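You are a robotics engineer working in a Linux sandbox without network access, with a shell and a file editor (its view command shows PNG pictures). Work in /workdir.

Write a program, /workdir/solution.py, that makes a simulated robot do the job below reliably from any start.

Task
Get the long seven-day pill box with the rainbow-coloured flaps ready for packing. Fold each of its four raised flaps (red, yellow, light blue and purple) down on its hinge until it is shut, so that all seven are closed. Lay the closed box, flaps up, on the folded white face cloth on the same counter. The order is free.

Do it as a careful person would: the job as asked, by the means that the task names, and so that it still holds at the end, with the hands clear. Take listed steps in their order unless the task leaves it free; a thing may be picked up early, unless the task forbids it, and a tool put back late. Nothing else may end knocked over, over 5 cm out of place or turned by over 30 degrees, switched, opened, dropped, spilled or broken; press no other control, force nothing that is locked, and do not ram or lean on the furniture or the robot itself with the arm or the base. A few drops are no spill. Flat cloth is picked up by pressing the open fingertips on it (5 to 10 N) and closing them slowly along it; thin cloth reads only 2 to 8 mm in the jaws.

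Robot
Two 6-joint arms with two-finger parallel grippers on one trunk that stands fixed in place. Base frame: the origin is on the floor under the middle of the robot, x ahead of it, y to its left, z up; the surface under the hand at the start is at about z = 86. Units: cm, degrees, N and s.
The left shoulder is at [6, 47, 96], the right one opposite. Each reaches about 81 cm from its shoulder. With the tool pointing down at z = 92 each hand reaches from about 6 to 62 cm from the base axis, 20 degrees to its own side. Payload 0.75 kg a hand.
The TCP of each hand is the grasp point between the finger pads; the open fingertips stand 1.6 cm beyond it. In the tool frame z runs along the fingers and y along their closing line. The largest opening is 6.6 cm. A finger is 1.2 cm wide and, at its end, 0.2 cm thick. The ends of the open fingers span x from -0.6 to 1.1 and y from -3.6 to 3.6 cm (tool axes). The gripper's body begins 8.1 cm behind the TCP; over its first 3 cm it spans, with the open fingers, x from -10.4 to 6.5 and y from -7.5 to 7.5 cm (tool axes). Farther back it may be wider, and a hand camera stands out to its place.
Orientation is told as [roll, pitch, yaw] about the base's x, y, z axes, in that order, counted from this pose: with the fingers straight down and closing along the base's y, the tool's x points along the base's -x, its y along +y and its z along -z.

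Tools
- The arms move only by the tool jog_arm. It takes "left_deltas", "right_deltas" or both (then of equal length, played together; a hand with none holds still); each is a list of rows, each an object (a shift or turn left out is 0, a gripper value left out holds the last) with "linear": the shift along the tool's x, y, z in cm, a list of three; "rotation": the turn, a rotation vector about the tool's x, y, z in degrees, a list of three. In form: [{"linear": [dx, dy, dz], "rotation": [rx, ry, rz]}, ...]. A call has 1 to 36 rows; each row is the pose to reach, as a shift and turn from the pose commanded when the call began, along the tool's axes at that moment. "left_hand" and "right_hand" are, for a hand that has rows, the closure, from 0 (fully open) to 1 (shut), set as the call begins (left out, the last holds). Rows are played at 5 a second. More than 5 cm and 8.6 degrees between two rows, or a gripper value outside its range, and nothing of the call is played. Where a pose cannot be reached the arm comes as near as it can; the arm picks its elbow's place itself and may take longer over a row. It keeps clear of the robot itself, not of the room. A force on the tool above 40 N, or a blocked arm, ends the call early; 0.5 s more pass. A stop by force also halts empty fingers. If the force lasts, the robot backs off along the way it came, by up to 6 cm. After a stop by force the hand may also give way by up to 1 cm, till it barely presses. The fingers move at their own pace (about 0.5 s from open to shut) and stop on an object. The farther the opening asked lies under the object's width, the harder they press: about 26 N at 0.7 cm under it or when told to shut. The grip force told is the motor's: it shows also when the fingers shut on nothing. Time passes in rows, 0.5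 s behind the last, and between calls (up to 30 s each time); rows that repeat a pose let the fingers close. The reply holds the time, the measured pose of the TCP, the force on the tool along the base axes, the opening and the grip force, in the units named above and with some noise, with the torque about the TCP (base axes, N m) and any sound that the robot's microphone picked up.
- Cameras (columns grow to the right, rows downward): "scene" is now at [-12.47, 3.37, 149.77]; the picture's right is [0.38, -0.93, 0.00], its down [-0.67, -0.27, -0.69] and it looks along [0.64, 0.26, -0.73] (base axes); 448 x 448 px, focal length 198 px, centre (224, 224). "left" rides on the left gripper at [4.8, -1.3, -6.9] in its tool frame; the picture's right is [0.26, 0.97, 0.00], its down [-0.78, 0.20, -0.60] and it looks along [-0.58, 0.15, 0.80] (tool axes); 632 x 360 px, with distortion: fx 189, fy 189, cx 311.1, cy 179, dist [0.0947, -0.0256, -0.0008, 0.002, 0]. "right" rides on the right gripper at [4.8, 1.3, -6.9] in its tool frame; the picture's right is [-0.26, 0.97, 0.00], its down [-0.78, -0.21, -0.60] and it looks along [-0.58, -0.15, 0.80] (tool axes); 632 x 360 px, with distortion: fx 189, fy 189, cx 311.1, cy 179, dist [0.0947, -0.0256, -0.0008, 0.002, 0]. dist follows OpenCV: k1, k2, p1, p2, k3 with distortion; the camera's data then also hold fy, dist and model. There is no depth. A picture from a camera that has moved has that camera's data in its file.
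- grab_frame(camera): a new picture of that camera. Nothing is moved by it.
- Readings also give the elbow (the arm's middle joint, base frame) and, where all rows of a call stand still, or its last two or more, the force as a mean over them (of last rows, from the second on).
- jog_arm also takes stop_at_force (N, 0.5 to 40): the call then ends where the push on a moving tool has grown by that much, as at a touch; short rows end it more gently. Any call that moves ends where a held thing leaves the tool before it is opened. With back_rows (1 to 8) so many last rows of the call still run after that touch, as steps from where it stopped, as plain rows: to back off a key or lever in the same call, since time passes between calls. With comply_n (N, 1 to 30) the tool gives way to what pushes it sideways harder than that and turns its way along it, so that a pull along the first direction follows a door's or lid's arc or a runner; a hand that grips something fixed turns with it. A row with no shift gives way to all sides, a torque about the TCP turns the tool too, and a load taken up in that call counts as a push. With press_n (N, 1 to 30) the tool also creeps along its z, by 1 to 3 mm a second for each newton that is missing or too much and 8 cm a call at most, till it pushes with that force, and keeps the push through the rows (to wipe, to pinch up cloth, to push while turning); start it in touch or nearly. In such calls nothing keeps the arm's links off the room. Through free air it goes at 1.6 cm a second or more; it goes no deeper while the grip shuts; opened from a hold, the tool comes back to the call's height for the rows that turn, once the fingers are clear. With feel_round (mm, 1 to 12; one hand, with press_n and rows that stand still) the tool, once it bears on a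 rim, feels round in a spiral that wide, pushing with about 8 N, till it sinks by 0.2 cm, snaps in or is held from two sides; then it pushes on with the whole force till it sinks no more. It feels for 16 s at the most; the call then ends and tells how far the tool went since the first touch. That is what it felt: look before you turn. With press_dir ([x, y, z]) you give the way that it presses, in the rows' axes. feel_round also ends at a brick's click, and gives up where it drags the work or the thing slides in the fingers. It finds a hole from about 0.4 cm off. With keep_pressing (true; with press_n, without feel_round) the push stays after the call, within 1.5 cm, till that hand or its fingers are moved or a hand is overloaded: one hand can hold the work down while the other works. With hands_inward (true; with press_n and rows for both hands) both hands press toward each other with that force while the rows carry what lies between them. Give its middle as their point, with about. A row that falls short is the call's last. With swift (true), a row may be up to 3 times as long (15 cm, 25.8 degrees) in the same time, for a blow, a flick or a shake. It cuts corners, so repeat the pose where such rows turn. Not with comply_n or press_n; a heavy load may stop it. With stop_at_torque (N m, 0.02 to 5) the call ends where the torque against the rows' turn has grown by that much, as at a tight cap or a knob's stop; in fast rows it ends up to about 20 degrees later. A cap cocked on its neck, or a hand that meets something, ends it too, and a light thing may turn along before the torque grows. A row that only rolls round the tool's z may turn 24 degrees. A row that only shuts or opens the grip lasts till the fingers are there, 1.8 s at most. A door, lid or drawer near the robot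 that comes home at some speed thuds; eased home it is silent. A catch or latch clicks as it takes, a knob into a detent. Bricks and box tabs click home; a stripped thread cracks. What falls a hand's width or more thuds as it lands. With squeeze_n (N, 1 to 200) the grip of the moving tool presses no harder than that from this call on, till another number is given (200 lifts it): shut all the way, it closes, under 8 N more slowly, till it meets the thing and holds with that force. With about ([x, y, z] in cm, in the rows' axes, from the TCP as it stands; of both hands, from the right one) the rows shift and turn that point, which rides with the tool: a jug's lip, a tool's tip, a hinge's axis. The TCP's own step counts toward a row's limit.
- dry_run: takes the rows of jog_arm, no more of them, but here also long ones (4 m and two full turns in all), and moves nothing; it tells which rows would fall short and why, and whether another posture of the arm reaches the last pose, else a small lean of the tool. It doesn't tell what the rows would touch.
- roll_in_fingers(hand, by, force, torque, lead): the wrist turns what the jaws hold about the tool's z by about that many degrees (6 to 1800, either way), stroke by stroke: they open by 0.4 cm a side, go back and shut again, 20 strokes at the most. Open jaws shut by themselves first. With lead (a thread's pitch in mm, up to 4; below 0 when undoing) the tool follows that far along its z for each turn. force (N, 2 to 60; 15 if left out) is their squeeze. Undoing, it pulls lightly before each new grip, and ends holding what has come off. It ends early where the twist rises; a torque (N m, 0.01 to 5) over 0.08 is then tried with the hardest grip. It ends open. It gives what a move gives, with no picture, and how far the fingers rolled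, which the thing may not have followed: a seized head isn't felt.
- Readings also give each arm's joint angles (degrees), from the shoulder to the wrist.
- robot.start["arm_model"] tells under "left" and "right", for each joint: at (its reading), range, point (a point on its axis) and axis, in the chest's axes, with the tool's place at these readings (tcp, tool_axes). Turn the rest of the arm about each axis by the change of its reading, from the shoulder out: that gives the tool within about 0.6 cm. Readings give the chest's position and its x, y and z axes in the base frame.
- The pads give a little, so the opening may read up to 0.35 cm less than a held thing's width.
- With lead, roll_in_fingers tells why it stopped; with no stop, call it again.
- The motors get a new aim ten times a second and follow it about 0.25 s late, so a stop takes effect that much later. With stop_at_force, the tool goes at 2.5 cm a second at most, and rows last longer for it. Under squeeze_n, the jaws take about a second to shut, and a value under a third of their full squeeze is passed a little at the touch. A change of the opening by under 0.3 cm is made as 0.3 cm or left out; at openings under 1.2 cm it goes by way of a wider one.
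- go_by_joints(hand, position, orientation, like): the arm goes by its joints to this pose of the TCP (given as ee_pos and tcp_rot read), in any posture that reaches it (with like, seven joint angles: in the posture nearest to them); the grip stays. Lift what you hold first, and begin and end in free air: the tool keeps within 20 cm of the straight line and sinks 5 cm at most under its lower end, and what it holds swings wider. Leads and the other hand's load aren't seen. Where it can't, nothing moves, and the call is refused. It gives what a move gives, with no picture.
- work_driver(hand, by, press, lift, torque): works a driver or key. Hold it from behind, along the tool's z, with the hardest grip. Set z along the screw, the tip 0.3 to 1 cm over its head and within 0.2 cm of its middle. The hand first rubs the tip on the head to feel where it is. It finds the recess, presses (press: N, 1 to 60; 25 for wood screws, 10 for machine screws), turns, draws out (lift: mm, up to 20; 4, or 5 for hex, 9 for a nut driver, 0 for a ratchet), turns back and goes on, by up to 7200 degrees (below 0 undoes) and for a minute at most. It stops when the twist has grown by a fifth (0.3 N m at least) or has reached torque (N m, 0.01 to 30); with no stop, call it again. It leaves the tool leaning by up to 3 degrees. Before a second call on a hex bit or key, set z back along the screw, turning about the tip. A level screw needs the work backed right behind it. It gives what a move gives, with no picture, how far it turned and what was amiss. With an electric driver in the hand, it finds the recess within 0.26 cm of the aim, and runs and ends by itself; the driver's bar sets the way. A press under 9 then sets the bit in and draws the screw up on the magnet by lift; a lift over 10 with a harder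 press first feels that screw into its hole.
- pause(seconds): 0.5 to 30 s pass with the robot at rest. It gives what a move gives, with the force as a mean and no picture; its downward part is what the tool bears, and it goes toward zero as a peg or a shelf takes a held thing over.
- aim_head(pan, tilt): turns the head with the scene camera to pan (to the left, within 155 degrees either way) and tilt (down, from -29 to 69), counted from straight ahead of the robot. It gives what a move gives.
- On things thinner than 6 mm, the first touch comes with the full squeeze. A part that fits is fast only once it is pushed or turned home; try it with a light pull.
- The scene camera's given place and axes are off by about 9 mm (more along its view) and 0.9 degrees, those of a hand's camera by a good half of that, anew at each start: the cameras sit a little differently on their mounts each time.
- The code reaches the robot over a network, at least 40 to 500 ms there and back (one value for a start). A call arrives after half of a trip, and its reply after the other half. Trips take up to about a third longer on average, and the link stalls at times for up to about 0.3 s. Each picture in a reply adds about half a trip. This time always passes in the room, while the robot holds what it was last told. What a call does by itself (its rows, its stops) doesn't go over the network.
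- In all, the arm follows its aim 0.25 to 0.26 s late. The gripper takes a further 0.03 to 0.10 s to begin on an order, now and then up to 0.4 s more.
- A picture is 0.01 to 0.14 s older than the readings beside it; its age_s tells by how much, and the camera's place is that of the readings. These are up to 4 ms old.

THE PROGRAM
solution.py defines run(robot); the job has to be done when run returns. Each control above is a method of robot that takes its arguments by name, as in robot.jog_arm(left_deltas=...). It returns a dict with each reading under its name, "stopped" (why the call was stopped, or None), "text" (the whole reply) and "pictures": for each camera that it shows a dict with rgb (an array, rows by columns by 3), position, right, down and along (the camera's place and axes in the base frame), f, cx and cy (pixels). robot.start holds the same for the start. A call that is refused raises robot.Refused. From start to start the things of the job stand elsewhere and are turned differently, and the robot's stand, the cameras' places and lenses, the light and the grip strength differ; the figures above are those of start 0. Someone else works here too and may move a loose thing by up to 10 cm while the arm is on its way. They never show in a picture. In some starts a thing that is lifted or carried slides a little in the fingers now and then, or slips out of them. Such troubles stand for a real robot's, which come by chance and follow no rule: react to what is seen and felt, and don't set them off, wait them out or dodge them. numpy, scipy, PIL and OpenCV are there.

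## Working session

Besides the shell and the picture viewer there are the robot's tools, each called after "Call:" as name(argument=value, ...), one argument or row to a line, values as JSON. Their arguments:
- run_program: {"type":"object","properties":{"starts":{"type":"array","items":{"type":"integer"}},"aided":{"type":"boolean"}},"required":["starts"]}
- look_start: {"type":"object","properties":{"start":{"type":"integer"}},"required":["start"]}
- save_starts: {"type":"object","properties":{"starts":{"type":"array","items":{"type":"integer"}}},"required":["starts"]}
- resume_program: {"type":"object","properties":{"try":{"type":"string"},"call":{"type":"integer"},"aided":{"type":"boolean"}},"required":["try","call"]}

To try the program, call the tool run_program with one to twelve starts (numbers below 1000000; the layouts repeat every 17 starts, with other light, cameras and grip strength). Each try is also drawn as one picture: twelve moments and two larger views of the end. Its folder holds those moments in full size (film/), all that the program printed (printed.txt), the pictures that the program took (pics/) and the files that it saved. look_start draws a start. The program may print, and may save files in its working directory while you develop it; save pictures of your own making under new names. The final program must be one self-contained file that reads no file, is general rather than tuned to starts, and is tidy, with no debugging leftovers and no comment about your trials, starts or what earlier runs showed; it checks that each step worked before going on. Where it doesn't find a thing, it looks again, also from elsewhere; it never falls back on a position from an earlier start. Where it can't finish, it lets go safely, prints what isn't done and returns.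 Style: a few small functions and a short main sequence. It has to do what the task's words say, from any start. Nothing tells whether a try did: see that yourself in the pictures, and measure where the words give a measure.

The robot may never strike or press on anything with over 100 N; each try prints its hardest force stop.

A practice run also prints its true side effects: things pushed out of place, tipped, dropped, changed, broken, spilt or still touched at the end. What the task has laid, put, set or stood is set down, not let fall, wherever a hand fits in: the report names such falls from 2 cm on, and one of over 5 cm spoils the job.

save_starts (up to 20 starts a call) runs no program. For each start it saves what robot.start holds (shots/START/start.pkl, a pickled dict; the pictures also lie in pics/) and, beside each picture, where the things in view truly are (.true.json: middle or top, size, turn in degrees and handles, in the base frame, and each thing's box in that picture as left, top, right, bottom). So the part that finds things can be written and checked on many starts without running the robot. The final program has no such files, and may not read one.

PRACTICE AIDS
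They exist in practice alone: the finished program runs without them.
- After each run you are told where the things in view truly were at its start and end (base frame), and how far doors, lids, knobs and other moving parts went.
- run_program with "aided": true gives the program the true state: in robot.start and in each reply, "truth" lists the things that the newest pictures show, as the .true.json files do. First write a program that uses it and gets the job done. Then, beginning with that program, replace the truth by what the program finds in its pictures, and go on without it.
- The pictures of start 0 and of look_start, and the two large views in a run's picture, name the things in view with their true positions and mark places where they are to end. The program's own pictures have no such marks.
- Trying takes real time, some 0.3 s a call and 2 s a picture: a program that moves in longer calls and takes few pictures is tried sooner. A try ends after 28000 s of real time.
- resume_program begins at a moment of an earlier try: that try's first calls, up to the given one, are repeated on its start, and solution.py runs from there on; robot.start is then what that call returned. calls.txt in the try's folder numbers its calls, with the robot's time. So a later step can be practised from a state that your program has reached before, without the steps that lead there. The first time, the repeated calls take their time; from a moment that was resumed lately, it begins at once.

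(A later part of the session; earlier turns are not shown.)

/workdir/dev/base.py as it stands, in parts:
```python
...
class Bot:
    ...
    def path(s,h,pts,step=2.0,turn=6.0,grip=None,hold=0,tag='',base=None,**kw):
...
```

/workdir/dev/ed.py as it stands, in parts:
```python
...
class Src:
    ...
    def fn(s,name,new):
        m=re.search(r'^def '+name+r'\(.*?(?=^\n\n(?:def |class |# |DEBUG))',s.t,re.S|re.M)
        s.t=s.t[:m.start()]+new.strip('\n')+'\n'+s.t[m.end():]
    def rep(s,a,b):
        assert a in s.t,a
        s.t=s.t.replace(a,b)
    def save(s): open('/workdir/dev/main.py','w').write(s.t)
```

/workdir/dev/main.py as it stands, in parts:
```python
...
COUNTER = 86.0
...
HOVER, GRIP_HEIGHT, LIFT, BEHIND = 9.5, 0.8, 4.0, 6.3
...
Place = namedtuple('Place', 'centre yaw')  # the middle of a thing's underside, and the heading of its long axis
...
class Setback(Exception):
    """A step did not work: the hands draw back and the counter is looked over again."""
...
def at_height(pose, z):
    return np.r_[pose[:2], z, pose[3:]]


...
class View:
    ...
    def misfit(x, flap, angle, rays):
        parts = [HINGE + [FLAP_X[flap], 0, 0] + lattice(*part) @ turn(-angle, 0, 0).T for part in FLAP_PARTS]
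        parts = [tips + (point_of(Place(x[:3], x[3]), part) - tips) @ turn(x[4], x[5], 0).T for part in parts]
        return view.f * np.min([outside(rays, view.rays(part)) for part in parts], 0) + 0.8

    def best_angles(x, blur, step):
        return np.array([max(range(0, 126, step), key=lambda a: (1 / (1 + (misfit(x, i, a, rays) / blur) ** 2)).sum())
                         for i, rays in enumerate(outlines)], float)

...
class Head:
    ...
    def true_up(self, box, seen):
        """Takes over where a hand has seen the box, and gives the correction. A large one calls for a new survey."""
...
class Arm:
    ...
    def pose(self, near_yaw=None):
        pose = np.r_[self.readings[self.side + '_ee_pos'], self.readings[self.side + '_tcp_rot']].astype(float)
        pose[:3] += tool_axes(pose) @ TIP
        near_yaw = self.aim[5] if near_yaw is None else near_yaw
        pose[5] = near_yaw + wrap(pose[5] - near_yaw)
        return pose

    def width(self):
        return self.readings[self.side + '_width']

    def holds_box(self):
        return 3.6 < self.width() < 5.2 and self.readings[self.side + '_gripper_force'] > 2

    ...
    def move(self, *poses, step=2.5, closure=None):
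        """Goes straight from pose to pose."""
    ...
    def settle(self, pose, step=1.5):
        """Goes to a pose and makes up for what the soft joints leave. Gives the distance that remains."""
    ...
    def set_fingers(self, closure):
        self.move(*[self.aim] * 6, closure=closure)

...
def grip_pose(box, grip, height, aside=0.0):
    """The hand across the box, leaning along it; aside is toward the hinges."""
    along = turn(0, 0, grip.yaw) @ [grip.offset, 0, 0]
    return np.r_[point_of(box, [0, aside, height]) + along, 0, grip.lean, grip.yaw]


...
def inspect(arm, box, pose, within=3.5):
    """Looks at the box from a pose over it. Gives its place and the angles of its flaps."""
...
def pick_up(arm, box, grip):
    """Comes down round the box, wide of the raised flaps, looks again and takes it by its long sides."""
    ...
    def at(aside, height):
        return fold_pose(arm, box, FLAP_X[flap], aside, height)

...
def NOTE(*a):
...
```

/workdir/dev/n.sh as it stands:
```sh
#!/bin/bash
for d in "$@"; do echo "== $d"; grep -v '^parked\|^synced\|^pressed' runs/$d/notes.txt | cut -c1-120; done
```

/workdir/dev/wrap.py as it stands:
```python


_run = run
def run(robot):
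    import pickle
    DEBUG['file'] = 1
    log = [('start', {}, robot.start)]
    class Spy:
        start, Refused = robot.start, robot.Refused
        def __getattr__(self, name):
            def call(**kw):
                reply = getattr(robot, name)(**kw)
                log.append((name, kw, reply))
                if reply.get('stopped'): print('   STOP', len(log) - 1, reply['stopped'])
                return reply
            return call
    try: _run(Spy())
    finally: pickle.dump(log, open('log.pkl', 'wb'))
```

View /tmp/m.png

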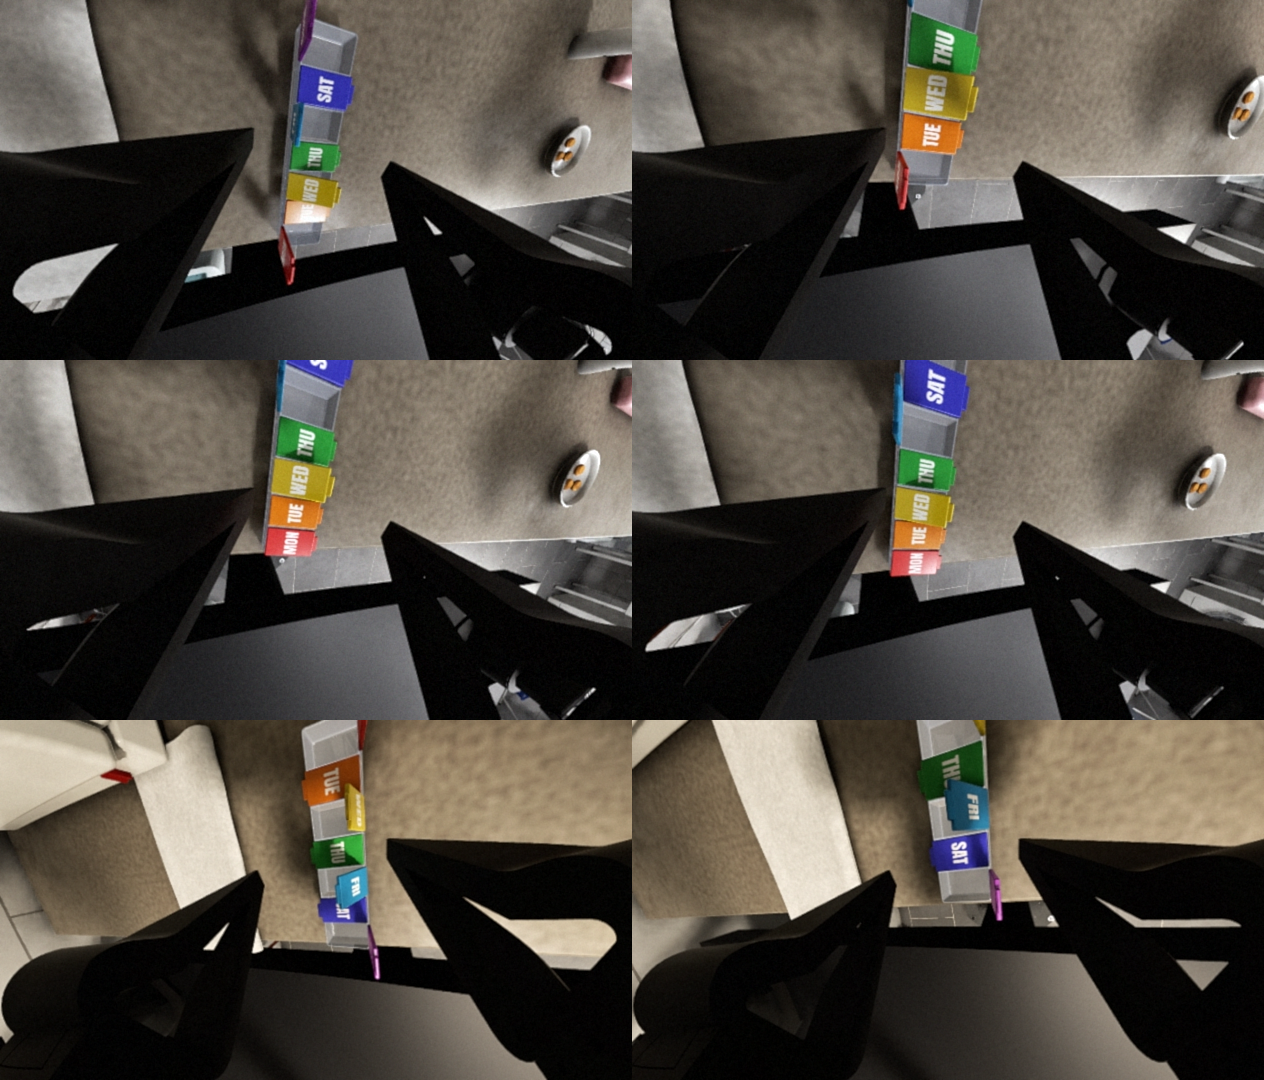

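```bash
cd /workdir && dev/n.sh 009_start109 009_start105; cat dev/ed.py
```

```text
== 009_start109
survey (33.0,-34.0,86.0|4) (36.0,17.5,87.0|-1) 3.2 1.9 [0. 0. 0.]
plan right G(184,20,2.6) G(180,20,2.6) (36.0,-1.0,86.0|0)
inspect (30.3,-30.8,86.3|9) [102.   0.  98.   0. 100.   0. 102.] [ 79 390] 4.5 [ 5.  -1.6]
SETBACK the box is not where the head saw it
survey (30.0,-30.5,86.0|5) (33.0,21.0,87.0|-1) 3.1 2.0 [-2.7  3.2  0. ]
plan right G(185,20,2.6) G(180,20,2.6) (33.0,0.0,86.0|0)
inspect (30.1,-30.4,86.2|9) [100.   0. 102.   2. 100.   0.  nan] [296 296] 3.9 [ 3.7 -0.2]
inspect (30.1,-30.7,86.4|9) [102.   0. 102.   0. 102.  nan  nan] [338 338] 3.3 [6.8 0.1]
gripped 0.1 4.2 12.4
carried [ 0.1 -0.5 -0.7  0.9 -0.3  0.6] 4.2
set [-0.1 -0.  -0.1  0.3  0.   0.2] 4.2 [ -8.7 -23.    7.7]
survey (33.0,1.0,86.0|-1) (33.0,21.0,87.0|-1) 4.0 2.0 [-2.7  3.3  0. ]
inspect (34.3,-1.2,86.1|-4) [104.   4.  94.   0. 102.   0. 102.] [296 296] 3.3 [ 4.2 -0.8]
SETBACK the box is not where the head saw it
survey (34.5,-1.0,86.0|-2) (34.5,19.0,87.0|1) 4.0 1.9 [-1.3  1.1  0. ]
inspect (34.3,-1.0,86.0|-3) [104.   2.  92.   0. 102.   0. 102.] [325 322] 3.3 [ 3.4 -0.9]
inspect (34.4,-1.0,86.0|-4) [100.   0.  90.   0.  nan  nan  nan] [269 269] 2.4 [ 1.5 -0.7]
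inspect (34.3,-0.9,86.0|-5) [  0.   0.  92.   0. 100.   0.  nan] [357 357] 3.4 [ 2.7 -1.1]
inspect (34.2,-0.5,86.0|-6) [  0.   2.   4.   0. 100.   0. 100.] [396 396] 3.4 [ 2.5 -0.5]
inspect (34.1,-0.0,86.0|-6) [  0.   0.   0.   0.   0.   0. 100.] [378 378] 3.6 [ 2.6 -0. ]
inspect (34.1,-0.3,85.9|-7) [0. 0. 0. 0. 0. 0. 0.] [462 462] 3.7 [ 2.8 -0.5]
survey (34.0,-0.5,86.0|-5) (34.5,19.0,87.0|1) 4.2 1.8 [-1.5  1.1  0. ]
plan left G(-185,20,2.6) G(-179,20,2.6) (33.5,19.0,87.0|1)
inspect (34.0,-0.2,86.0|-6) [0. 0. 4. 2. 0. 0. 0.] [389 389] 4.1 [ 1.4 -0.7]
inspect (34.1,-0.4,86.0|-6) [ 2.  0.  0.  0.  0.  0. nan] [468 468] 3.4 [ 2.7 -0.7]
gripped 0.1 4.4 12.4
carried [-0.2  0.1 -1.3 -1.9 -0.9 -0.9] 4.3
set [-0.1  0.2 -0.2 -0.3 -0.2  0. ] 4.3 [-5.7  8.   7.9]
inspect (33.4,19.8,87.2|1) [0. 0. 6. 0. 0. 0. 0.] [513 513] 4.3 [ 1.7 -0.4]
survey (33.0,20.0,87.0|4) (34.0,19.0,87.0|-2) 4.2 1.5 [-1.5  1.4  0. ]
== 009_start105
survey (43.5,-11.0,86.0|170) (43.0,26.0,87.0|1) 2.6 1.9 [0. 0. 0.]
plan right G(170,20,2.6) G(180,20,2.6) (42.0,0.0,86.0|0)
inspect (40.0,-12.6,86.2|170) [104.   0. 102.   0. 100.   0. 100.] [125 402] 4.0 [ 0.4 -0.7]
SETBACK the box is not where the head saw it
survey (40.5,-13.0,86.0|170) (39.5,24.5,87.0|1) 2.5 1.9 [-3.5 -1.6  0. ]
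plan right G(170,20,2.6) G(180,20,2.6) (39.0,0.0,86.0|0)
inspect (40.0,-12.7,86.3|170) [ nan   0. 100.   2. 100.   0.  96.] [398 398] 3.7 [ 1.8 -0.7]
inspect (40.1,-12.6,86.2|170) [ nan   0. 100.   0.  98.   0.  98.] [435 434] 3.3 [ 1.8 -1.1]
gripped 0.1 4.3 12.0
carried [-0.  -0.5 -0.9  0.8 -0.5 -0.1] 4.2
set [ 0.1  0.3 -0.1 -0.9  0.5  0. ] 4.2 [ 2.3 13.1 18.5]
survey (38.0,1.0,86.0|-179) (39.0,24.5,87.0|1) 3.1 1.8 [-3.9 -1.3  0. ]
inspect (38.2,0.2,86.5|-179) [98.  2. 98.  0.  4.  0. nan] [403 403] 3.8 [ 3.8 -0.6]
inspect (38.3,0.5,86.4|-179) [ nan  nan 104.   0.   8.   0.  92.] [294 294] 2.5 [2.2 1.2]
inspect (38.1,0.4,86.5|-178) [ nan   0. 100.   0.  12.   0.   0.] [423 423] 3.7 [2.3 0.3]
inspect (37.9,0.1,86.5|-177) [102.   4. 102.   0.   0.   0.   0.] [439 439] 4.1 [ 0.9 -0.7]
inspect (38.0,0.1,86.6|-177) [100.   0.   0.   2.   0.   0.   0.] [438 438] 4.2 [ 1.5 -0.9]
inspect (37.9,0.1,86.5|-177) [0. 2. 2. 0. 0. 0. 0.] [542 542] 4.3 [ 2.3 -0.5]
survey (38.0,0.0,86.0|-176) (39.0,24.0,87.0|1) 4.0 1.9 [-3.7 -2.1  0. ]
plan left G(-176,20,2.6) G(-179,20,2.6) (38.0,24.0,87.0|1)
inspect (39.7,0.5,86.0|-178) [nan nan  0.  0.  8.  2.  0.] [351 351] 3.0 [ 4.4 -2.2]
inspect (39.8,0.4,86.0|-178) [nan nan  2.  0.  2.  0.  0.] [425 425] 2.7 [ 6.  -0.8]
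gripped 0.3 4.3 12.0
carried [-0.3  0.1 -1.1 -1.7 -1.4 -0.3] 4.2
set [-0.2  0.1 -0.3 -0.5 -0.4 -0.5] 4.2 [-1.7  0.1  5.9]
inspect (39.6,24.8,87.0|-179) [0. 0. 0. 0. 8. 2. 0.] [524 524] 4.3 [4.7 0. ]
survey (39.5,24.5,87.0|-175) (40.5,24.5,87.0|2) 3.6 1.4 [-2.  -1.7  0. ]
import re
class Src:
    def __init__(s): s.t=open('/workdir/dev/main.py').read()
    def fn(s,name,new):
        m=re.search(r'^def '+name+r'\(.*?(?=^\n\n(?:def |class |# |DEBUG))',s.t,re.S|re.M)
        s.t=s.t[:m.start()]+new.strip('\n')+'\n'+s.t[m.end():]
    def rep(s,a,b):
        assert a in s.t,a
        s.t=s.t.replace(a,b)
    def save(s): open('/workdir/dev/main.py','w').write(s.t)
```

```bash
cd /workdir && python - <<'E'
import sys; sys.path.insert(0,'dev')
from ed import Src
s=Src()
s.rep('''    def best_angles(x, blur, step):
        return np.array([max(range(0, 126, step), key=lambda a: (1 / (1 + (misfit(x, i, a, rays) / blur) ** 2)).sum())
                         for i, rays in enumerate(outlines)], float)
''','''    def least_angles(x, blur, step, share):
        """For each flap, the least angle whose fit has that share of the best one's."""
        scores = np.array([[(1 / (1 + (misfit(x, i, angle, rays) / blur) ** 2)).sum() for angle in range(0, 126, step)]
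                           for i, rays in enumerate(outlines)])
        return 1.0 * step * (scores >= share * scores.max(1, keepdims=True)).argmax(1)
''')
s.rep('angles = best_angles(x, blur, 5)','angles = least_angles(x, blur, 5, 1.0)')
s.rep('''    angles = best_angles(x, 1.5, 2)
''','''    angles = least_angles(x, 1.5, 2, 0.92)
''')
s.rep("[:3]) > 4:","[:3]) > 6:")
s.rep("    arm.move(at(0.0, HOVER + 0.5), step=2.0)","    arm.move(at(0.0, HOVER + 3), step=2.3)")
s.rep("HOVER, GRIP_HEIGHT, LIFT, BEHIND = 9.5, 0.8, 4.0, 6.3","HOVER, GRIP_HEIGHT, LIFT, BEHIND = 9.5, 0.8, 4.6, 6.3")
s.fn('carry','''
def carry(head, box, arm, take, put, goal):
    """Carries the box low over the counter and sets it down. Gives where it should now be."""
    NOTE('plan', arm.side, take, put, goal)
    seen, _ = inspect(arm, box, grip_pose(box, take, HOVER, 0.7), within=6)
    miss = head.true_up(box, seen)
    seen, take = pick_up(arm, seen, take)
    goal = Place(goal.centre + miss + [0, 0, seen.centre[2] - box.centre[2]], goal.yaw)
    lifted, end = grip_pose(seen, take, GRIP_HEIGHT + LIFT), grip_pose(goal, put, GRIP_HEIGHT)
    before = at_height(end - [2, 0, 0, 0, 0, 0], lifted[2])
    arm.move(at_height(arm.aim, arm.aim[2] + 1), lifted, step=1.0)
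    arm.move(lifted + (before - lifted) * [0.3, 0.3, 0, 0, 0, 0], before, step=1.5)
    NOTE('carried', arm.pose() - before, arm.width())
    if not arm.holds_box():
        raise Setback('the box slipped out of the fingers')
    arm.move(at_height(before, end[2] + 2.0), step=0.8)
    arm.settle(at_height(end, end[2] + 0.8), step=0.8)
    NOTE('over', arm.pose() - end)
    arm.move(at_height(arm.aim, arm.aim[2] + end[2] - arm.pose()[2] - 0.1), step=0.4)
    NOTE('set', arm.pose() - end, arm.width(), arm.readings[arm.side + '_wrist_force'])
    arm.set_fingers(0.0)
    arm.move(grip_pose(goal, put, HOVER + 2), step=1.5)
    return Place(goal.centre, seen.yaw + put.yaw - take.yaw)
''')
s.save()
E
sed -n '/^def fit_box/,/^# The robot/p' dev/main.py | tail -22; cat dev/main.py dev/wrap.py > solution.py; python -c "import solution"
```

```text
        return 1.0 * step * (scores >= share * scores.max(1, keepdims=True)).argmax(1)

    def residuals(x, near, angles, blur):
        errors = np.concatenate([misfit(x, i, x[6 + i], rays) for i, rays in enumerate(near)]) * 1.5 / blur
        stiffness = np.where(angles == 0, 3.0, 0.1)
        return np.r_[np.sign(errors) * np.sqrt(np.log1p(errors ** 2)) * blur / 1.5,
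                     2 * (x[2] - box.centre[2]), 0.5 * x[4:6], stiffness * (x[6:] - angles)]

    x = np.r_[box.centre, box.yaw, np.zeros(9)]
    for blur in (10.0, 4.0, 1.5):
        angles = least_angles(x, blur, 5, 1.0)
        angles[angles <= 15] = 0
        x[6:] = angles
        near = [rays[np.abs(misfit(x, i, angles[i], rays)) < 3 * blur] for i, rays in enumerate(outlines)]
        x = least_squares(residuals, x, x_scale=[1] * 3 + [5] * 3 + [20] * 7, max_nfev=12, args=(near, angles, blur)).x
    angles = least_angles(x, 1.5, 2, 0.92)
    support = np.array([(np.abs(misfit(x, i, angles[i], rays)) < 1.5).sum() for i, rays in enumerate(outlines)])
    DEBUG['fit'] = (x, support, [len(o) for o in outlines], angles)
    return support.sum(), Place(x[:3], x[3]), np.where(support >= 20, angles, np.nan)


# The robot
```

```bash
cd /workdir && python - <<'E'
import sys; sys.path.insert(0,'dev')
from ed import Src
s=Src()
s.rep("self.move(at_height(self.aim, COUNTER + HOVER), step=1.5)","self.move(at_height(self.aim, COUNTER + HOVER + 2), step=1.5)")
s.save()
E
cat dev/main.py dev/wrap.py > solution.py; python -c "import solution"
```

```text
(no output)
```

Call:
run_program(
  starts=[110,116,117,118,119,20311,47205,777001,31415,271828],
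)

```text
start 110: the program ran to its end; ended at 180 s after 86 calls; force stops 0; side effects: none; picture: runs/010_start110/film.png
truly, at the start (base frame, cm): Monday lid of the pill box middle [50.5, 5.4, 90.5], turned to 100.0 degrees (shut 0.0, open 125.0); Wednesday lid of the pill box middle [45.7, 3.4, 90.5], turned to 100.0 degrees (shut 0.0, open 125.0); Friday lid of the pill box middle [40.9, 1.5, 90.5], turned to 100.0 degrees (shut 0.0, open 125.0); Sunday lid of the pill box middle [36.1, -0.5, 90.5], turned to 100.0 degrees (shut 0.0, open 125.0); pill box middle [42.3, 4.8, 87.1], turned -158.0 degrees; face cloth middle [35.0, 23.6, 86.6], its own corners [[22.8, 29.7, 86.3], [22.9, 29.3, 86.9], [47.0, 29.0, 86.9], [46.9, 29.5, 86.3]], 52% lying open; Saturday lid of the pill box middle [37.5, 2.9, 88.4], turned to -0.0 degrees (shut 0.0, open 125.0); Thursday lid of the pill box middle [42.3, 4.9, 88.4], turned to -0.0 degrees (shut 0.0, open 125.0); hot towel cabinet switch middle [44.8, 28.0, 89.4], turned to -7.0 degrees (shut -7.0, open 7.0); Tuesday lid of the pill box middle [47.1, 6.9, 88.4], turned to -0.0 degrees (shut 0.0, open 125.0); kettle switch middle [52.3, 7.8, 89.8], turned to 0.0 degrees (shut 0.0, open 14.0); vitamin tablet middle [39.9, -19.3, 86.8], turned -90.0 degrees; hot towel cabinet door middle [44.7, 42.9, 105.9], turned to 0.0 degrees (shut 0.0, open 110.0); tablet dish middle [40.7, -20.5, 86.8], turned -90.0 degrees; vitamin tablet middle [39.9, -21.7, 86.8], turned -90.0 degrees; kettle lid middle [62.1, 13.0, 107.5], turned to -0.0 degrees (shut 0.0, open 82.0)
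truly, at the end (base frame, cm): Monday lid of the pill box middle [41.8, 22.3, 89.4], turned to -0.0 degrees (shut 0.0, open 125.0); Wednesday lid of the pill box middle [36.7, 22.7, 89.4], turned to -0.0 degrees (shut 0.0, open 125.0); Friday lid of the pill box middle [31.5, 23.0, 89.4], turned to -0.0 degrees (shut 0.0, open 125.0); Sunday lid of the pill box middle [26.3, 23.3, 89.4], turned to -0.0 degrees (shut 0.0, open 125.0); pill box middle [34.1, 22.7, 88.1], turned 176.0 degrees; face cloth middle [35.0, 23.6, 86.5], its own corners [[22.9, 29.7, 86.3], [22.9, 29.3, 86.9], [47.0, 29.0, 86.9], [46.9, 29.5, 86.3]], 52% lying open; Saturday lid of the pill box middle [28.9, 23.1, 89.4], turned to -0.0 degrees (shut 0.0, open 125.0); hot towel cabinet door middle [44.7, 42.9, 105.9], turned to 0.0 degrees (shut 0.0, open 110.0); Thursday lid of the pill box middle [34.1, 22.8, 89.4], turned to -0.0 degrees (shut 0.0, open 125.0); electric toothbrush button middle [45.6, -30.5, 97.6], slid to -0.0 (shut 0.0, open 0.3); Tuesday lid of the pill box middle [39.2, 22.5, 89.4], turned to -0.0 degrees (shut 0.0, open 125.0); electric toothbrush middle [47.0, -30.5, 96.7], turned -90.0 degrees; face cleansing brush button middle [46.0, -43.5, 89.3], slid to -0.0 (shut 0.0, open 0.3); face cleansing brush middle [46.0, -46.5, 87.5], turned -90.0 degrees; face brush head middle [46.0, -50.5, 89.9], turned to 0.0 degrees (shut 0.0, open 360.0); tablet dish middle [40.7, -20.5, 86.8], turned -90.0 degrees
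truly, parts that move: Monday lid of the pill box turns from 0 (shut) to 125 (open) degrees: 100 at the start, -0 to 100 on the way, -0 at the end; Wednesday lid of the pill box turns from 0 (shut) to 125 (open) degrees: 100 at the start, -0 to 100 on the way, -0 at the end; Friday lid of the pill box turns from 0 (shut) to 125 (open) degrees: 100 at the start, -0 to 100 on the way, -0 at the end; Sunday lid of the pill box turns from 0 (shut) to 125 (open) degrees: 100 at the start, -0 to 100 on the way, -0 at the end; Saturday lid of the pill box turns from 0 (shut) to 125 (open) degrees: -0 at the start, -0 to 1.5 on the way, -0 at the end; Thursday lid of the pill box turns from 0 (shut) to 125 (open) degrees: -0 at the start, -0 to -0 on the way, -0 at the end; hot towel cabinet switch turns from -7 (shut) to 7 (open) degrees: -7 at the start, -7 to -7 on the way, -7 at the end; Tuesday lid of the pill box turns from 0 (shut) to 125 (open) degrees: -0 at the start, -0 to -0 on the way, -0 at the end
All seven flaps are shut and the box lies on the cloth.

start 116: the program ran to its end; ended at 180 s after 88 calls; force stops 0; side effects: none; picture: runs/010_start116/film.png
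truly, at the start (base frame, cm): Monday lid of the pill box middle [37.6, -18.0, 90.5], turned to 100.0 degrees (shut 0.0, open 125.0); Wednesday lid of the pill box middle [36.3, -13.0, 90.5], turned to 100.0 degrees (shut 0.0, open 125.0); Friday lid of the pill box middle [35.0, -7.9, 90.5], turned to 100.0 degrees (shut 0.0, open 125.0); Sunday lid of the pill box middle [33.7, -2.9, 90.5], turned to 100.0 degrees (shut 0.0, open 125.0); pill box middle [38.1, -9.8, 87.1], turned 105.0 degrees; face cloth middle [35.0, 18.6, 86.6], its own corners [[22.9, 24.7, 86.3], [23.0, 24.2, 86.9], [47.0, 24.0, 86.9], [46.9, 24.4, 86.3]], 52% lying open; Saturday lid of the pill box middle [36.9, -4.8, 88.4], turned to -0.0 degrees (shut 0.0, open 125.0); kettle switch middle [52.3, 2.7, 89.8], turned to 0.0 degrees (shut 0.0, open 14.0); Thursday lid of the pill box middle [38.2, -9.8, 88.4], turned to -0.0 degrees (shut 0.0, open 125.0); Tuesday lid of the pill box middle [39.5, -14.8, 88.4], turned to -0.0 degrees (shut 0.0, open 125.0); vitamin tablet middle [30.0, -24.3, 86.8], turned -90.0 degrees; vitamin tablet middle [32.1, -25.5, 86.8], turned -90.0 degrees; tablet dish middle [30.8, -25.5, 86.8], turned -90.0 degrees; vitamin tablet middle [30.0, -26.7, 86.8], turned -90.0 degrees; kettle lid middle [62.1, 7.9, 107.5], turned to -0.0 degrees (shut 0.0, open 82.0); kettle middle [62.0, 5.1, 97.4], turned -90.0 degrees
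truly, at the end (base frame, cm): Monday lid of the pill box middle [41.7, 16.7, 89.4], turned to -0.0 degrees (shut 0.0, open 125.0); Wednesday lid of the pill box middle [36.6, 17.4, 89.4], turned to -0.0 degrees (shut 0.0, open 125.0); Friday lid of the pill box middle [31.4, 18.2, 89.4], turned to -0.0 degrees (shut 0.0, open 125.0); Sunday lid of the pill box middle [26.3, 19.0, 89.4], turned to -0.0 degrees (shut 0.0, open 125.0); pill box middle [34.0, 17.7, 88.1], turned 172.0 degrees; face cloth middle [35.0, 18.6, 86.5], its own corners [[22.9, 24.7, 86.3], [22.9, 24.2, 86.9], [47.0, 24.0, 86.9], [46.9, 24.4, 86.3]], 52% lying open; vitamin tablet middle [30.0, -26.7, 86.8], turned -90.0 degrees; tablet dish middle [30.8, -25.5, 86.8], turned -90.0 degrees; vitamin tablet middle [30.0, -24.3, 86.8], turned -90.0 degrees; vitamin tablet middle [32.1, -25.5, 86.8], turned -90.0 degrees; hot towel cabinet door middle [44.7, 37.9, 105.9], turned to 0.0 degrees (shut 0.0, open 110.0); Saturday lid of the pill box middle [28.9, 18.6, 89.4], turned to -0.0 degrees (shut 0.0, open 125.0); electric toothbrush button middle [45.6, -35.5, 97.6], slid to -0.0 (shut 0.0, open 0.3); Thursday lid of the pill box middle [34.0, 17.8, 89.4], turned to -0.0 degrees (shut 0.0, open 125.0); electric toothbrush middle [47.0, -35.5, 96.7], turned -90.0 degrees; face cleansing brush button middle [46.0, -48.5, 89.3], slid to -0.0 (shut 0.0, open 0.3)
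truly, parts that move: Monday lid of the pill box turns from 0 (shut) to 125 (open) degrees: 100 at the start, -0 to 100 on the way, -0 at the end; Wednesday lid of the pill box turns from 0 (shut) to 125 (open) degrees: 100 at the start, -0 to 100 on the way, -0 at the end; Friday lid of the pill box turns from 0 (shut) to 125 (open) degrees: 100 at the start, -0 to 100 on the way, -0 at the end; Sunday lid of the pill box turns from 0 (shut) to 125 (open) degrees: 100 at the start, -0 to 100 on the way, -0 at the end; Saturday lid of the pill box turns from 0 (shut) to 125 (open) degrees: -0 at the start, -0 to 0.1 on the way, -0 at the end; kettle switch turns from 0 (shut) to 14 (open) degrees: 0 at the start, 0 to 0 on the way, 0 at the end; Thursday lid of the pill box turns from 0 (shut) to 125 (open) degrees: -0 at the start, -0 to -0 on the way, -0 at the end; Tuesday lid of the pill box turns from 0 (shut) to 125 (open) degrees: -0 at the start, -0 to -0 on the way, -0 at the end
All seven flaps are shut and the box lies on the cloth.

start 117: the program ran to its end; ended at 174 s after 86 calls; force stops 0; side effects: none; picture: runs/010_start117/film.png
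truly, at the start (base frame, cm): Monday lid of the pill box middle [29.8, -10.4, 90.5], turned to 100.0 degrees (shut 0.0, open 125.0); Wednesday lid of the pill box middle [34.9, -9.4, 90.5], turned to 100.0 degrees (shut 0.0, open 125.0); Friday lid of the pill box middle [40.0, -8.4, 90.5], turned to 100.0 degrees (shut 0.0, open 125.0); Sunday lid of the pill box middle [45.1, -7.4, 90.5], turned to 100.0 degrees (shut 0.0, open 125.0); pill box middle [38.0, -11.4, 87.1], turned 11.0 degrees; face cloth middle [35.0, 18.6, 86.6], its own corners [[22.9, 24.7, 86.3], [23.0, 24.2, 86.9], [47.0, 24.0, 86.9], [46.9, 24.4, 86.3]], 52% lying open; Tuesday lid of the pill box middle [32.9, -12.5, 88.4], turned to -0.0 degrees (shut 0.0, open 125.0); Thursday lid of the pill box middle [38.0, -11.5, 88.4], turned to -0.0 degrees (shut 0.0, open 125.0); electric toothbrush button middle [45.6, -35.5, 97.6], slid to -0.0 (shut 0.0, open 0.3); Saturday lid of the pill box middle [43.1, -10.5, 88.4], turned to -0.0 degrees (shut 0.0, open 125.0); kettle switch middle [52.3, 2.7, 89.8], turned to 0.0 degrees (shut 0.0, open 14.0); vitamin tablet middle [33.2, -34.6, 86.8], turned -90.0 degrees; hot towel cabinet switch middle [44.8, 23.0, 89.4], turned to -7.0 degrees (shut -7.0, open 7.0); tablet dish middle [34.0, -35.8, 86.8], turned -90.0 degrees; vitamin tablet middle [35.3, -35.8, 86.8], turned -90.0 degrees; electric toothbrush middle [47.0, -35.5, 96.7], turned -90.0 degrees
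truly, at the end (base frame, cm): Monday lid of the pill box middle [26.4, 18.1, 89.4], turned to -0.0 degrees (shut 0.0, open 125.0); Wednesday lid of the pill box middle [31.6, 18.2, 89.4], turned to -0.0 degrees (shut 0.0, open 125.0); Friday lid of the pill box middle [36.8, 18.4, 89.4], turned to -0.0 degrees (shut 0.0, open 125.0); Sunday lid of the pill box middle [42.0, 18.5, 89.4], turned to -0.0 degrees (shut 0.0, open 125.0); pill box middle [34.2, 18.4, 88.1], turned 2.0 degrees; face cloth middle [35.0, 18.5, 86.5], its own corners [[22.9, 24.6, 86.3], [22.9, 24.2, 86.9], [47.0, 24.0, 86.9], [46.9, 24.4, 86.3]], 52% lying open; vitamin tablet middle [33.2, -37.0, 86.8], turned -90.0 degrees; vitamin tablet middle [33.2, -34.6, 86.8], turned -90.0 degrees; tablet dish middle [34.0, -35.8, 86.8], turned -90.0 degrees; vitamin tablet middle [35.3, -35.8, 86.8], turned -90.0 degrees; hot towel cabinet door middle [44.7, 37.9, 105.9], turned to 0.0 degrees (shut 0.0, open 110.0); Tuesday lid of the pill box middle [29.0, 18.2, 89.4], turned to -0.0 degrees (shut 0.0, open 125.0); electric toothbrush button middle [45.6, -35.5, 97.6], slid to -0.0 (shut 0.0, open 0.3); Thursday lid of the pill box middle [34.2, 18.3, 89.4], turned to -0.0 degrees (shut 0.0, open 125.0); electric toothbrush middle [47.0, -35.5, 96.7], turned -90.0 degrees; Saturday lid of the pill box middle [39.4, 18.5, 89.4], turned to -0.0 degrees (shut 0.0, open 125.0)
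truly, parts that move: Monday lid of the pill box turns from 0 (shut) to 125 (open) degrees: 100 at the start, -0 to 100 on the way, -0 at the end; Wednesday lid of the pill box turns from 0 (shut) to 125 (open) degrees: 100 at the start, -0 to 100 on the way, -0 at the end; Friday lid of the pill box turns from 0 (shut) to 125 (open) degrees: 100 at the start, -0 to 100 on the way, -0 at the end; Sunday lid of the pill box turns from 0 (shut) to 125 (open) degrees: 100 at the start, -0 to 100 on the way, -0 at the end; Tuesday lid of the pill box turns from 0 (shut) to 125 (open) degrees: -0 at the start, -0 to -0 on the way, -0 at the end; Thursday lid of the pill box turns from 0 (shut) to 125 (open) degrees: -0 at the start, -0 to -0 on the way, -0 at the end; electric toothbrush button slides from 0 (shut) to 3 (open) mm: -0 at the start, -0 to -0 on the way, -0 at the end; Saturday lid of the pill box turns from 0 (shut) to 125 (open) degrees: -0 at the start, -0 to -0 on the way, -0 at the end
All seven flaps are shut and the box lies on the cloth.

start 118: the program ran to its end; ended at 216 s after 104 calls; force stops 0; side effects: none; picture: runs/010_start118/film.png
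truly, at the start (base frame, cm): Monday lid of the pill box middle [44.3, -15.2, 90.5], turned to 100.0 degrees (shut 0.0, open 125.0); Wednesday lid of the pill box middle [39.3, -13.9, 90.5], turned to 100.0 degrees (shut 0.0, open 125.0); Friday lid of the pill box middle [34.3, -12.6, 90.5], turned to 100.0 degrees (shut 0.0, open 125.0); Sunday lid of the pill box middle [29.2, -11.4, 90.5], turned to 100.0 degrees (shut 0.0, open 125.0); pill box middle [37.4, -10.8, 87.1], turned 166.0 degrees; face cloth middle [35.0, 18.6, 86.6], its own corners [[22.9, 24.7, 86.3], [23.0, 24.2, 86.9], [47.0, 24.0, 86.9], [46.9, 24.4, 86.3]], 52% lying open; electric toothbrush button middle [45.6, -35.5, 97.6], slid to -0.0 (shut 0.0, open 0.3); electric toothbrush middle [47.0, -35.5, 96.7], turned -90.0 degrees; vitamin tablet middle [37.2, -26.7, 86.8], turned -90.0 degrees; vitamin tablet middle [39.3, -25.5, 86.8], turned -90.0 degrees; tablet dish middle [38.0, -25.5, 86.8], turned -90.0 degrees; vitamin tablet middle [37.2, -24.3, 86.8], turned -90.0 degrees; kettle switch middle [52.3, 2.7, 89.8], turned to 0.0 degrees (shut 0.0, open 14.0); Tuesday lid of the pill box middle [42.5, -12.0, 88.4], turned to -0.0 degrees (shut 0.0, open 125.0); Saturday lid of the pill box middle [32.4, -9.4, 88.4], turned to -0.0 degrees (shut 0.0, open 125.0); face cleansing brush button middle [46.0, -48.5, 89.3], slid to -0.0 (shut 0.0, open 0.3)
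truly, at the end (base frame, cm): Monday lid of the pill box middle [41.9, 17.5, 89.4], turned to -0.0 degrees (shut 0.0, open 125.0); Wednesday lid of the pill box middle [36.7, 17.8, 89.4], turned to -0.0 degrees (shut 0.0, open 125.0); Friday lid of the pill box middle [31.5, 18.0, 89.4], turned to -0.0 degrees (shut 0.0, open 125.0); Sunday lid of the pill box middle [26.3, 18.3, 89.4], turned to -0.0 degrees (shut 0.0, open 125.0); pill box middle [34.1, 17.8, 88.1], turned 177.0 degrees; face cloth middle [35.0, 18.6, 86.5], its own corners [[22.9, 24.7, 86.3], [22.9, 24.2, 86.9], [47.0, 24.0, 86.9], [46.9, 24.4, 86.3]], 52% lying open; hot towel cabinet door middle [44.7, 37.9, 105.9], turned to 0.0 degrees (shut 0.0, open 110.0); Saturday lid of the pill box middle [28.9, 18.2, 89.4], turned to -0.0 degrees (shut 0.0, open 125.0); electric toothbrush button middle [45.6, -35.5, 97.6], slid to -0.0 (shut 0.0, open 0.3); vitamin tablet middle [37.2, -26.7, 86.8], turned -90.0 degrees; vitamin tablet middle [37.2, -24.3, 86.8], turned -90.0 degrees; tablet dish middle [38.0, -25.5, 86.8], turned -90.0 degrees; Thursday lid of the pill box middle [34.1, 17.9, 89.4], turned to -0.0 degrees (shut 0.0, open 125.0); vitamin tablet middle [39.3, -25.5, 86.8], turned -90.0 degrees; electric toothbrush middle [47.0, -35.5, 96.7], turned -90.0 degrees; face cleansing brush button middle [46.0, -48.5, 89.3], slid to -0.0 (shut 0.0, open 0.3)
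truly, parts that move: Monday lid of the pill box turns from 0 (shut) to 125 (open) degrees: 100 at the start, -0 to 100 on the way, -0 at the end; Wednesday lid of the pill box turns from 0 (shut) to 125 (open) degrees: 100 at the start, -0 to 100.1 on the way, -0 at the end; Friday lid of the pill box turns from 0 (shut) to 125 (open) degrees: 100 at the start, -0 to 100 on the way, -0 at the end; Sunday lid of the pill box turns from 0 (shut) to 125 (open) degrees: 100 at the start, -0 to 100 on the way, -0 at the end; electric toothbrush button slides from 0 (shut) to 3 (open) mm: -0 at the start, -0 to -0 on the way, -0 at the end; kettle switch turns from 0 (shut) to 14 (open) degrees: 0 at the start, 0 to 0 on the way, 0 at the end; Tuesday lid of the pill box turns from 0 (shut) to 125 (open) degrees: -0 at the start, -0 to -0 on the way, -0 at the end; Saturday lid of the pill box turns from 0 (shut) to 125 (open) degrees: -0 at the start, -0 to 0.3 on the way, -0 at the end
   STOP 18 stopped in row 6 (right hand): the held thing left the tool; the commanded pose is now the measured one
Looking again, as the right arm did not get there (stopped in row 6 (right hand): the held thing left the tool; the commanded pose is now the measured one).
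All seven flaps are shut and the box lies on the cloth.

start 119: the program ran to its end; ended at 169 s after 83 calls; force stops 0; side effects: none; picture: runs/010_start119/film.png
truly, at the start (base frame, cm): Monday lid of the pill box middle [42.3, 12.7, 90.5], turned to 100.0 degrees (shut 0.0, open 125.0); Wednesday lid of the pill box middle [44.2, 7.8, 90.5], turned to 100.0 degrees (shut 0.0, open 125.0); Friday lid of the pill box middle [46.0, 3.0, 90.5], turned to 100.0 degrees (shut 0.0, open 125.0); Sunday lid of the pill box middle [47.9, -1.9, 90.5], turned to 100.0 degrees (shut 0.0, open 125.0); pill box middle [42.7, 4.5, 87.1], turned -69.0 degrees; face cloth middle [40.0, 23.6, 86.6], its own corners [[27.9, 29.6, 86.3], [28.0, 29.2, 86.9], [52.0, 29.0, 86.9], [51.9, 29.4, 86.3]], 52% lying open; Tuesday lid of the pill box middle [40.8, 9.3, 88.4], turned to -0.0 degrees (shut 0.0, open 125.0); hot towel cabinet switch middle [49.8, 28.0, 89.4], turned to -7.0 degrees (shut -7.0, open 7.0); Thursday lid of the pill box middle [42.6, 4.5, 88.4], turned to -0.0 degrees (shut 0.0, open 125.0); hot towel cabinet door middle [49.7, 42.9, 105.9], turned to -0.0 degrees (shut 0.0, open 110.0); Saturday lid of the pill box middle [44.5, -0.4, 88.4], turned to -0.0 degrees (shut 0.0, open 125.0); kettle switch middle [57.3, 7.7, 89.8], turned to 0.0 degrees (shut 0.0, open 14.0); vitamin tablet middle [47.4, -19.3, 86.8], turned -90.0 degrees; kettle lid middle [67.1, 12.9, 107.5], turned to -0.0 degrees (shut 0.0, open 82.0); vitamin tablet middle [47.4, -21.7, 86.8], turned -90.0 degrees; tablet dish middle [48.2, -20.5, 86.8], turned -90.0 degrees
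truly, at the end (base frame, cm): Monday lid of the pill box middle [31.9, 22.9, 89.4], turned to -0.0 degrees (shut 0.0, open 125.0); Wednesday lid of the pill box middle [37.1, 22.8, 89.4], turned to -0.0 degrees (shut 0.0, open 125.0); Friday lid of the pill box middle [42.3, 22.7, 89.4], turned to -0.0 degrees (shut 0.0, open 125.0); Sunday lid of the pill box middle [47.5, 22.6, 89.4], turned to -0.0 degrees (shut 0.0, open 125.0); pill box middle [39.7, 22.8, 88.1], turned -1.0 degrees; face cloth middle [40.0, 23.6, 86.5], its own corners [[27.9, 29.7, 86.3], [28.0, 29.2, 86.9], [52.0, 29.0, 86.9], [51.9, 29.4, 86.3]], 52% lying open; Tuesday lid of the pill box middle [34.5, 22.8, 89.4], turned to -0.0 degrees (shut 0.0, open 125.0); Thursday lid of the pill box middle [39.7, 22.7, 89.4], turned to -0.0 degrees (shut 0.0, open 125.0); hot towel cabinet door middle [49.7, 42.9, 105.9], turned to -0.0 degrees (shut 0.0, open 110.0); electric toothbrush button middle [50.6, -30.5, 97.6], slid to -0.0 (shut 0.0, open 0.3); Saturday lid of the pill box middle [44.9, 22.7, 89.4], turned to -0.0 degrees (shut 0.0, open 125.0); hot towel cabinet switch middle [49.8, 28.0, 89.4], turned to -7.0 degrees (shut -7.0, open 7.0); electric toothbrush middle [52.0, -30.5, 96.7], turned -90.0 degrees; face cleansing brush button middle [51.0, -43.5, 89.3], slid to -0.0 (shut 0.0, open 0.3); face cleansing brush middle [51.0, -46.5, 87.5], turned -90.0 degrees; face brush head middle [51.0, -50.5, 89.9], turned to 0.0 degrees (shut 0.0, open 360.0)
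truly, parts that move: Monday lid of the pill box turns from 0 (shut) to 125 (open) degrees: 100 at the start, -0 to 100.1 on the way, -0 at the end; Wednesday lid of the pill box turns from 0 (shut) to 125 (open) degrees: 100 at the start, -0 to 100 on the way, -0 at the end; Friday lid of the pill box turns from 0 (shut) to 125 (open) degrees: 100 at the start, -0 to 100.1 on the way, -0 at the end; Sunday lid of the pill box turns from 0 (shut) to 125 (open) degrees: 100 at the start, -0 to 100.1 on the way, -0 at the end; Tuesday lid of the pill box turns from 0 (shut) to 125 (open) degrees: -0 at the start, -0 to -0 on the way, -0 at the end; hot towel cabinet switch turns from -7 (shut) to 7 (open) degrees: -7 at the start, -7 to -7 on the way, -7 at the end; Thursday lid of the pill box turns from 0 (shut) to 125 (open) degrees: -0 at the start, -0 to -0 on the way, -0 at the end; hot towel cabinet door turns from 0 (shut) to 110 (open) degrees: -0 at the start, -0 to -0 on the way, -0 at the end
All seven flaps are shut and the box lies on the cloth.

start 20311: the program ran to its end; ended at 193 s after 87 calls; force stops 0; side effects: none; picture: runs/010_start20311/film.png
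truly, at the start (base frame, cm): Monday lid of the pill box middle [42.0, -2.2, 90.5], turned to 100.0 degrees (shut 0.0, open 125.0); Wednesday lid of the pill box middle [38.7, -6.2, 90.5], turned to 100.0 degrees (shut 0.0, open 125.0); Friday lid of the pill box middle [35.4, -10.2, 90.5], turned to 100.0 degrees (shut 0.0, open 125.0); Sunday lid of the pill box middle [32.1, -14.2, 90.5], turned to 100.0 degrees (shut 0.0, open 125.0); pill box middle [35.1, -6.6, 87.1], turned -130.0 degrees; face cloth middle [40.0, 23.6, 86.6], its own corners [[27.9, 29.6, 86.3], [28.0, 29.2, 86.9], [52.0, 29.0, 86.9], [51.9, 29.4, 86.3]], 52% lying open; Saturday lid of the pill box middle [31.7, -10.6, 88.4], turned to -0.0 degrees (shut 0.0, open 125.0); Tuesday lid of the pill box middle [38.3, -2.5, 88.4], turned to -0.0 degrees (shut 0.0, open 125.0); Thursday lid of the pill box middle [35.0, -6.5, 88.4], turned to -0.0 degrees (shut 0.0, open 125.0); electric toothbrush button middle [50.6, -30.5, 97.6], slid to -0.0 (shut 0.0, open 0.3); vitamin tablet middle [38.2, -32.7, 86.8], turned -90.0 degrees; tablet dish middle [39.0, -33.9, 86.8], turned -90.0 degrees; vitamin tablet middle [40.3, -33.9, 86.8], turned -90.0 degrees; electric toothbrush middle [52.0, -30.5, 96.7], turned -90.0 degrees; kettle switch middle [57.3, 7.7, 89.8], turned to 0.0 degrees (shut 0.0, open 14.0); kettle lid middle [67.1, 12.9, 107.5], turned to -0.0 degrees (shut 0.0, open 82.0)
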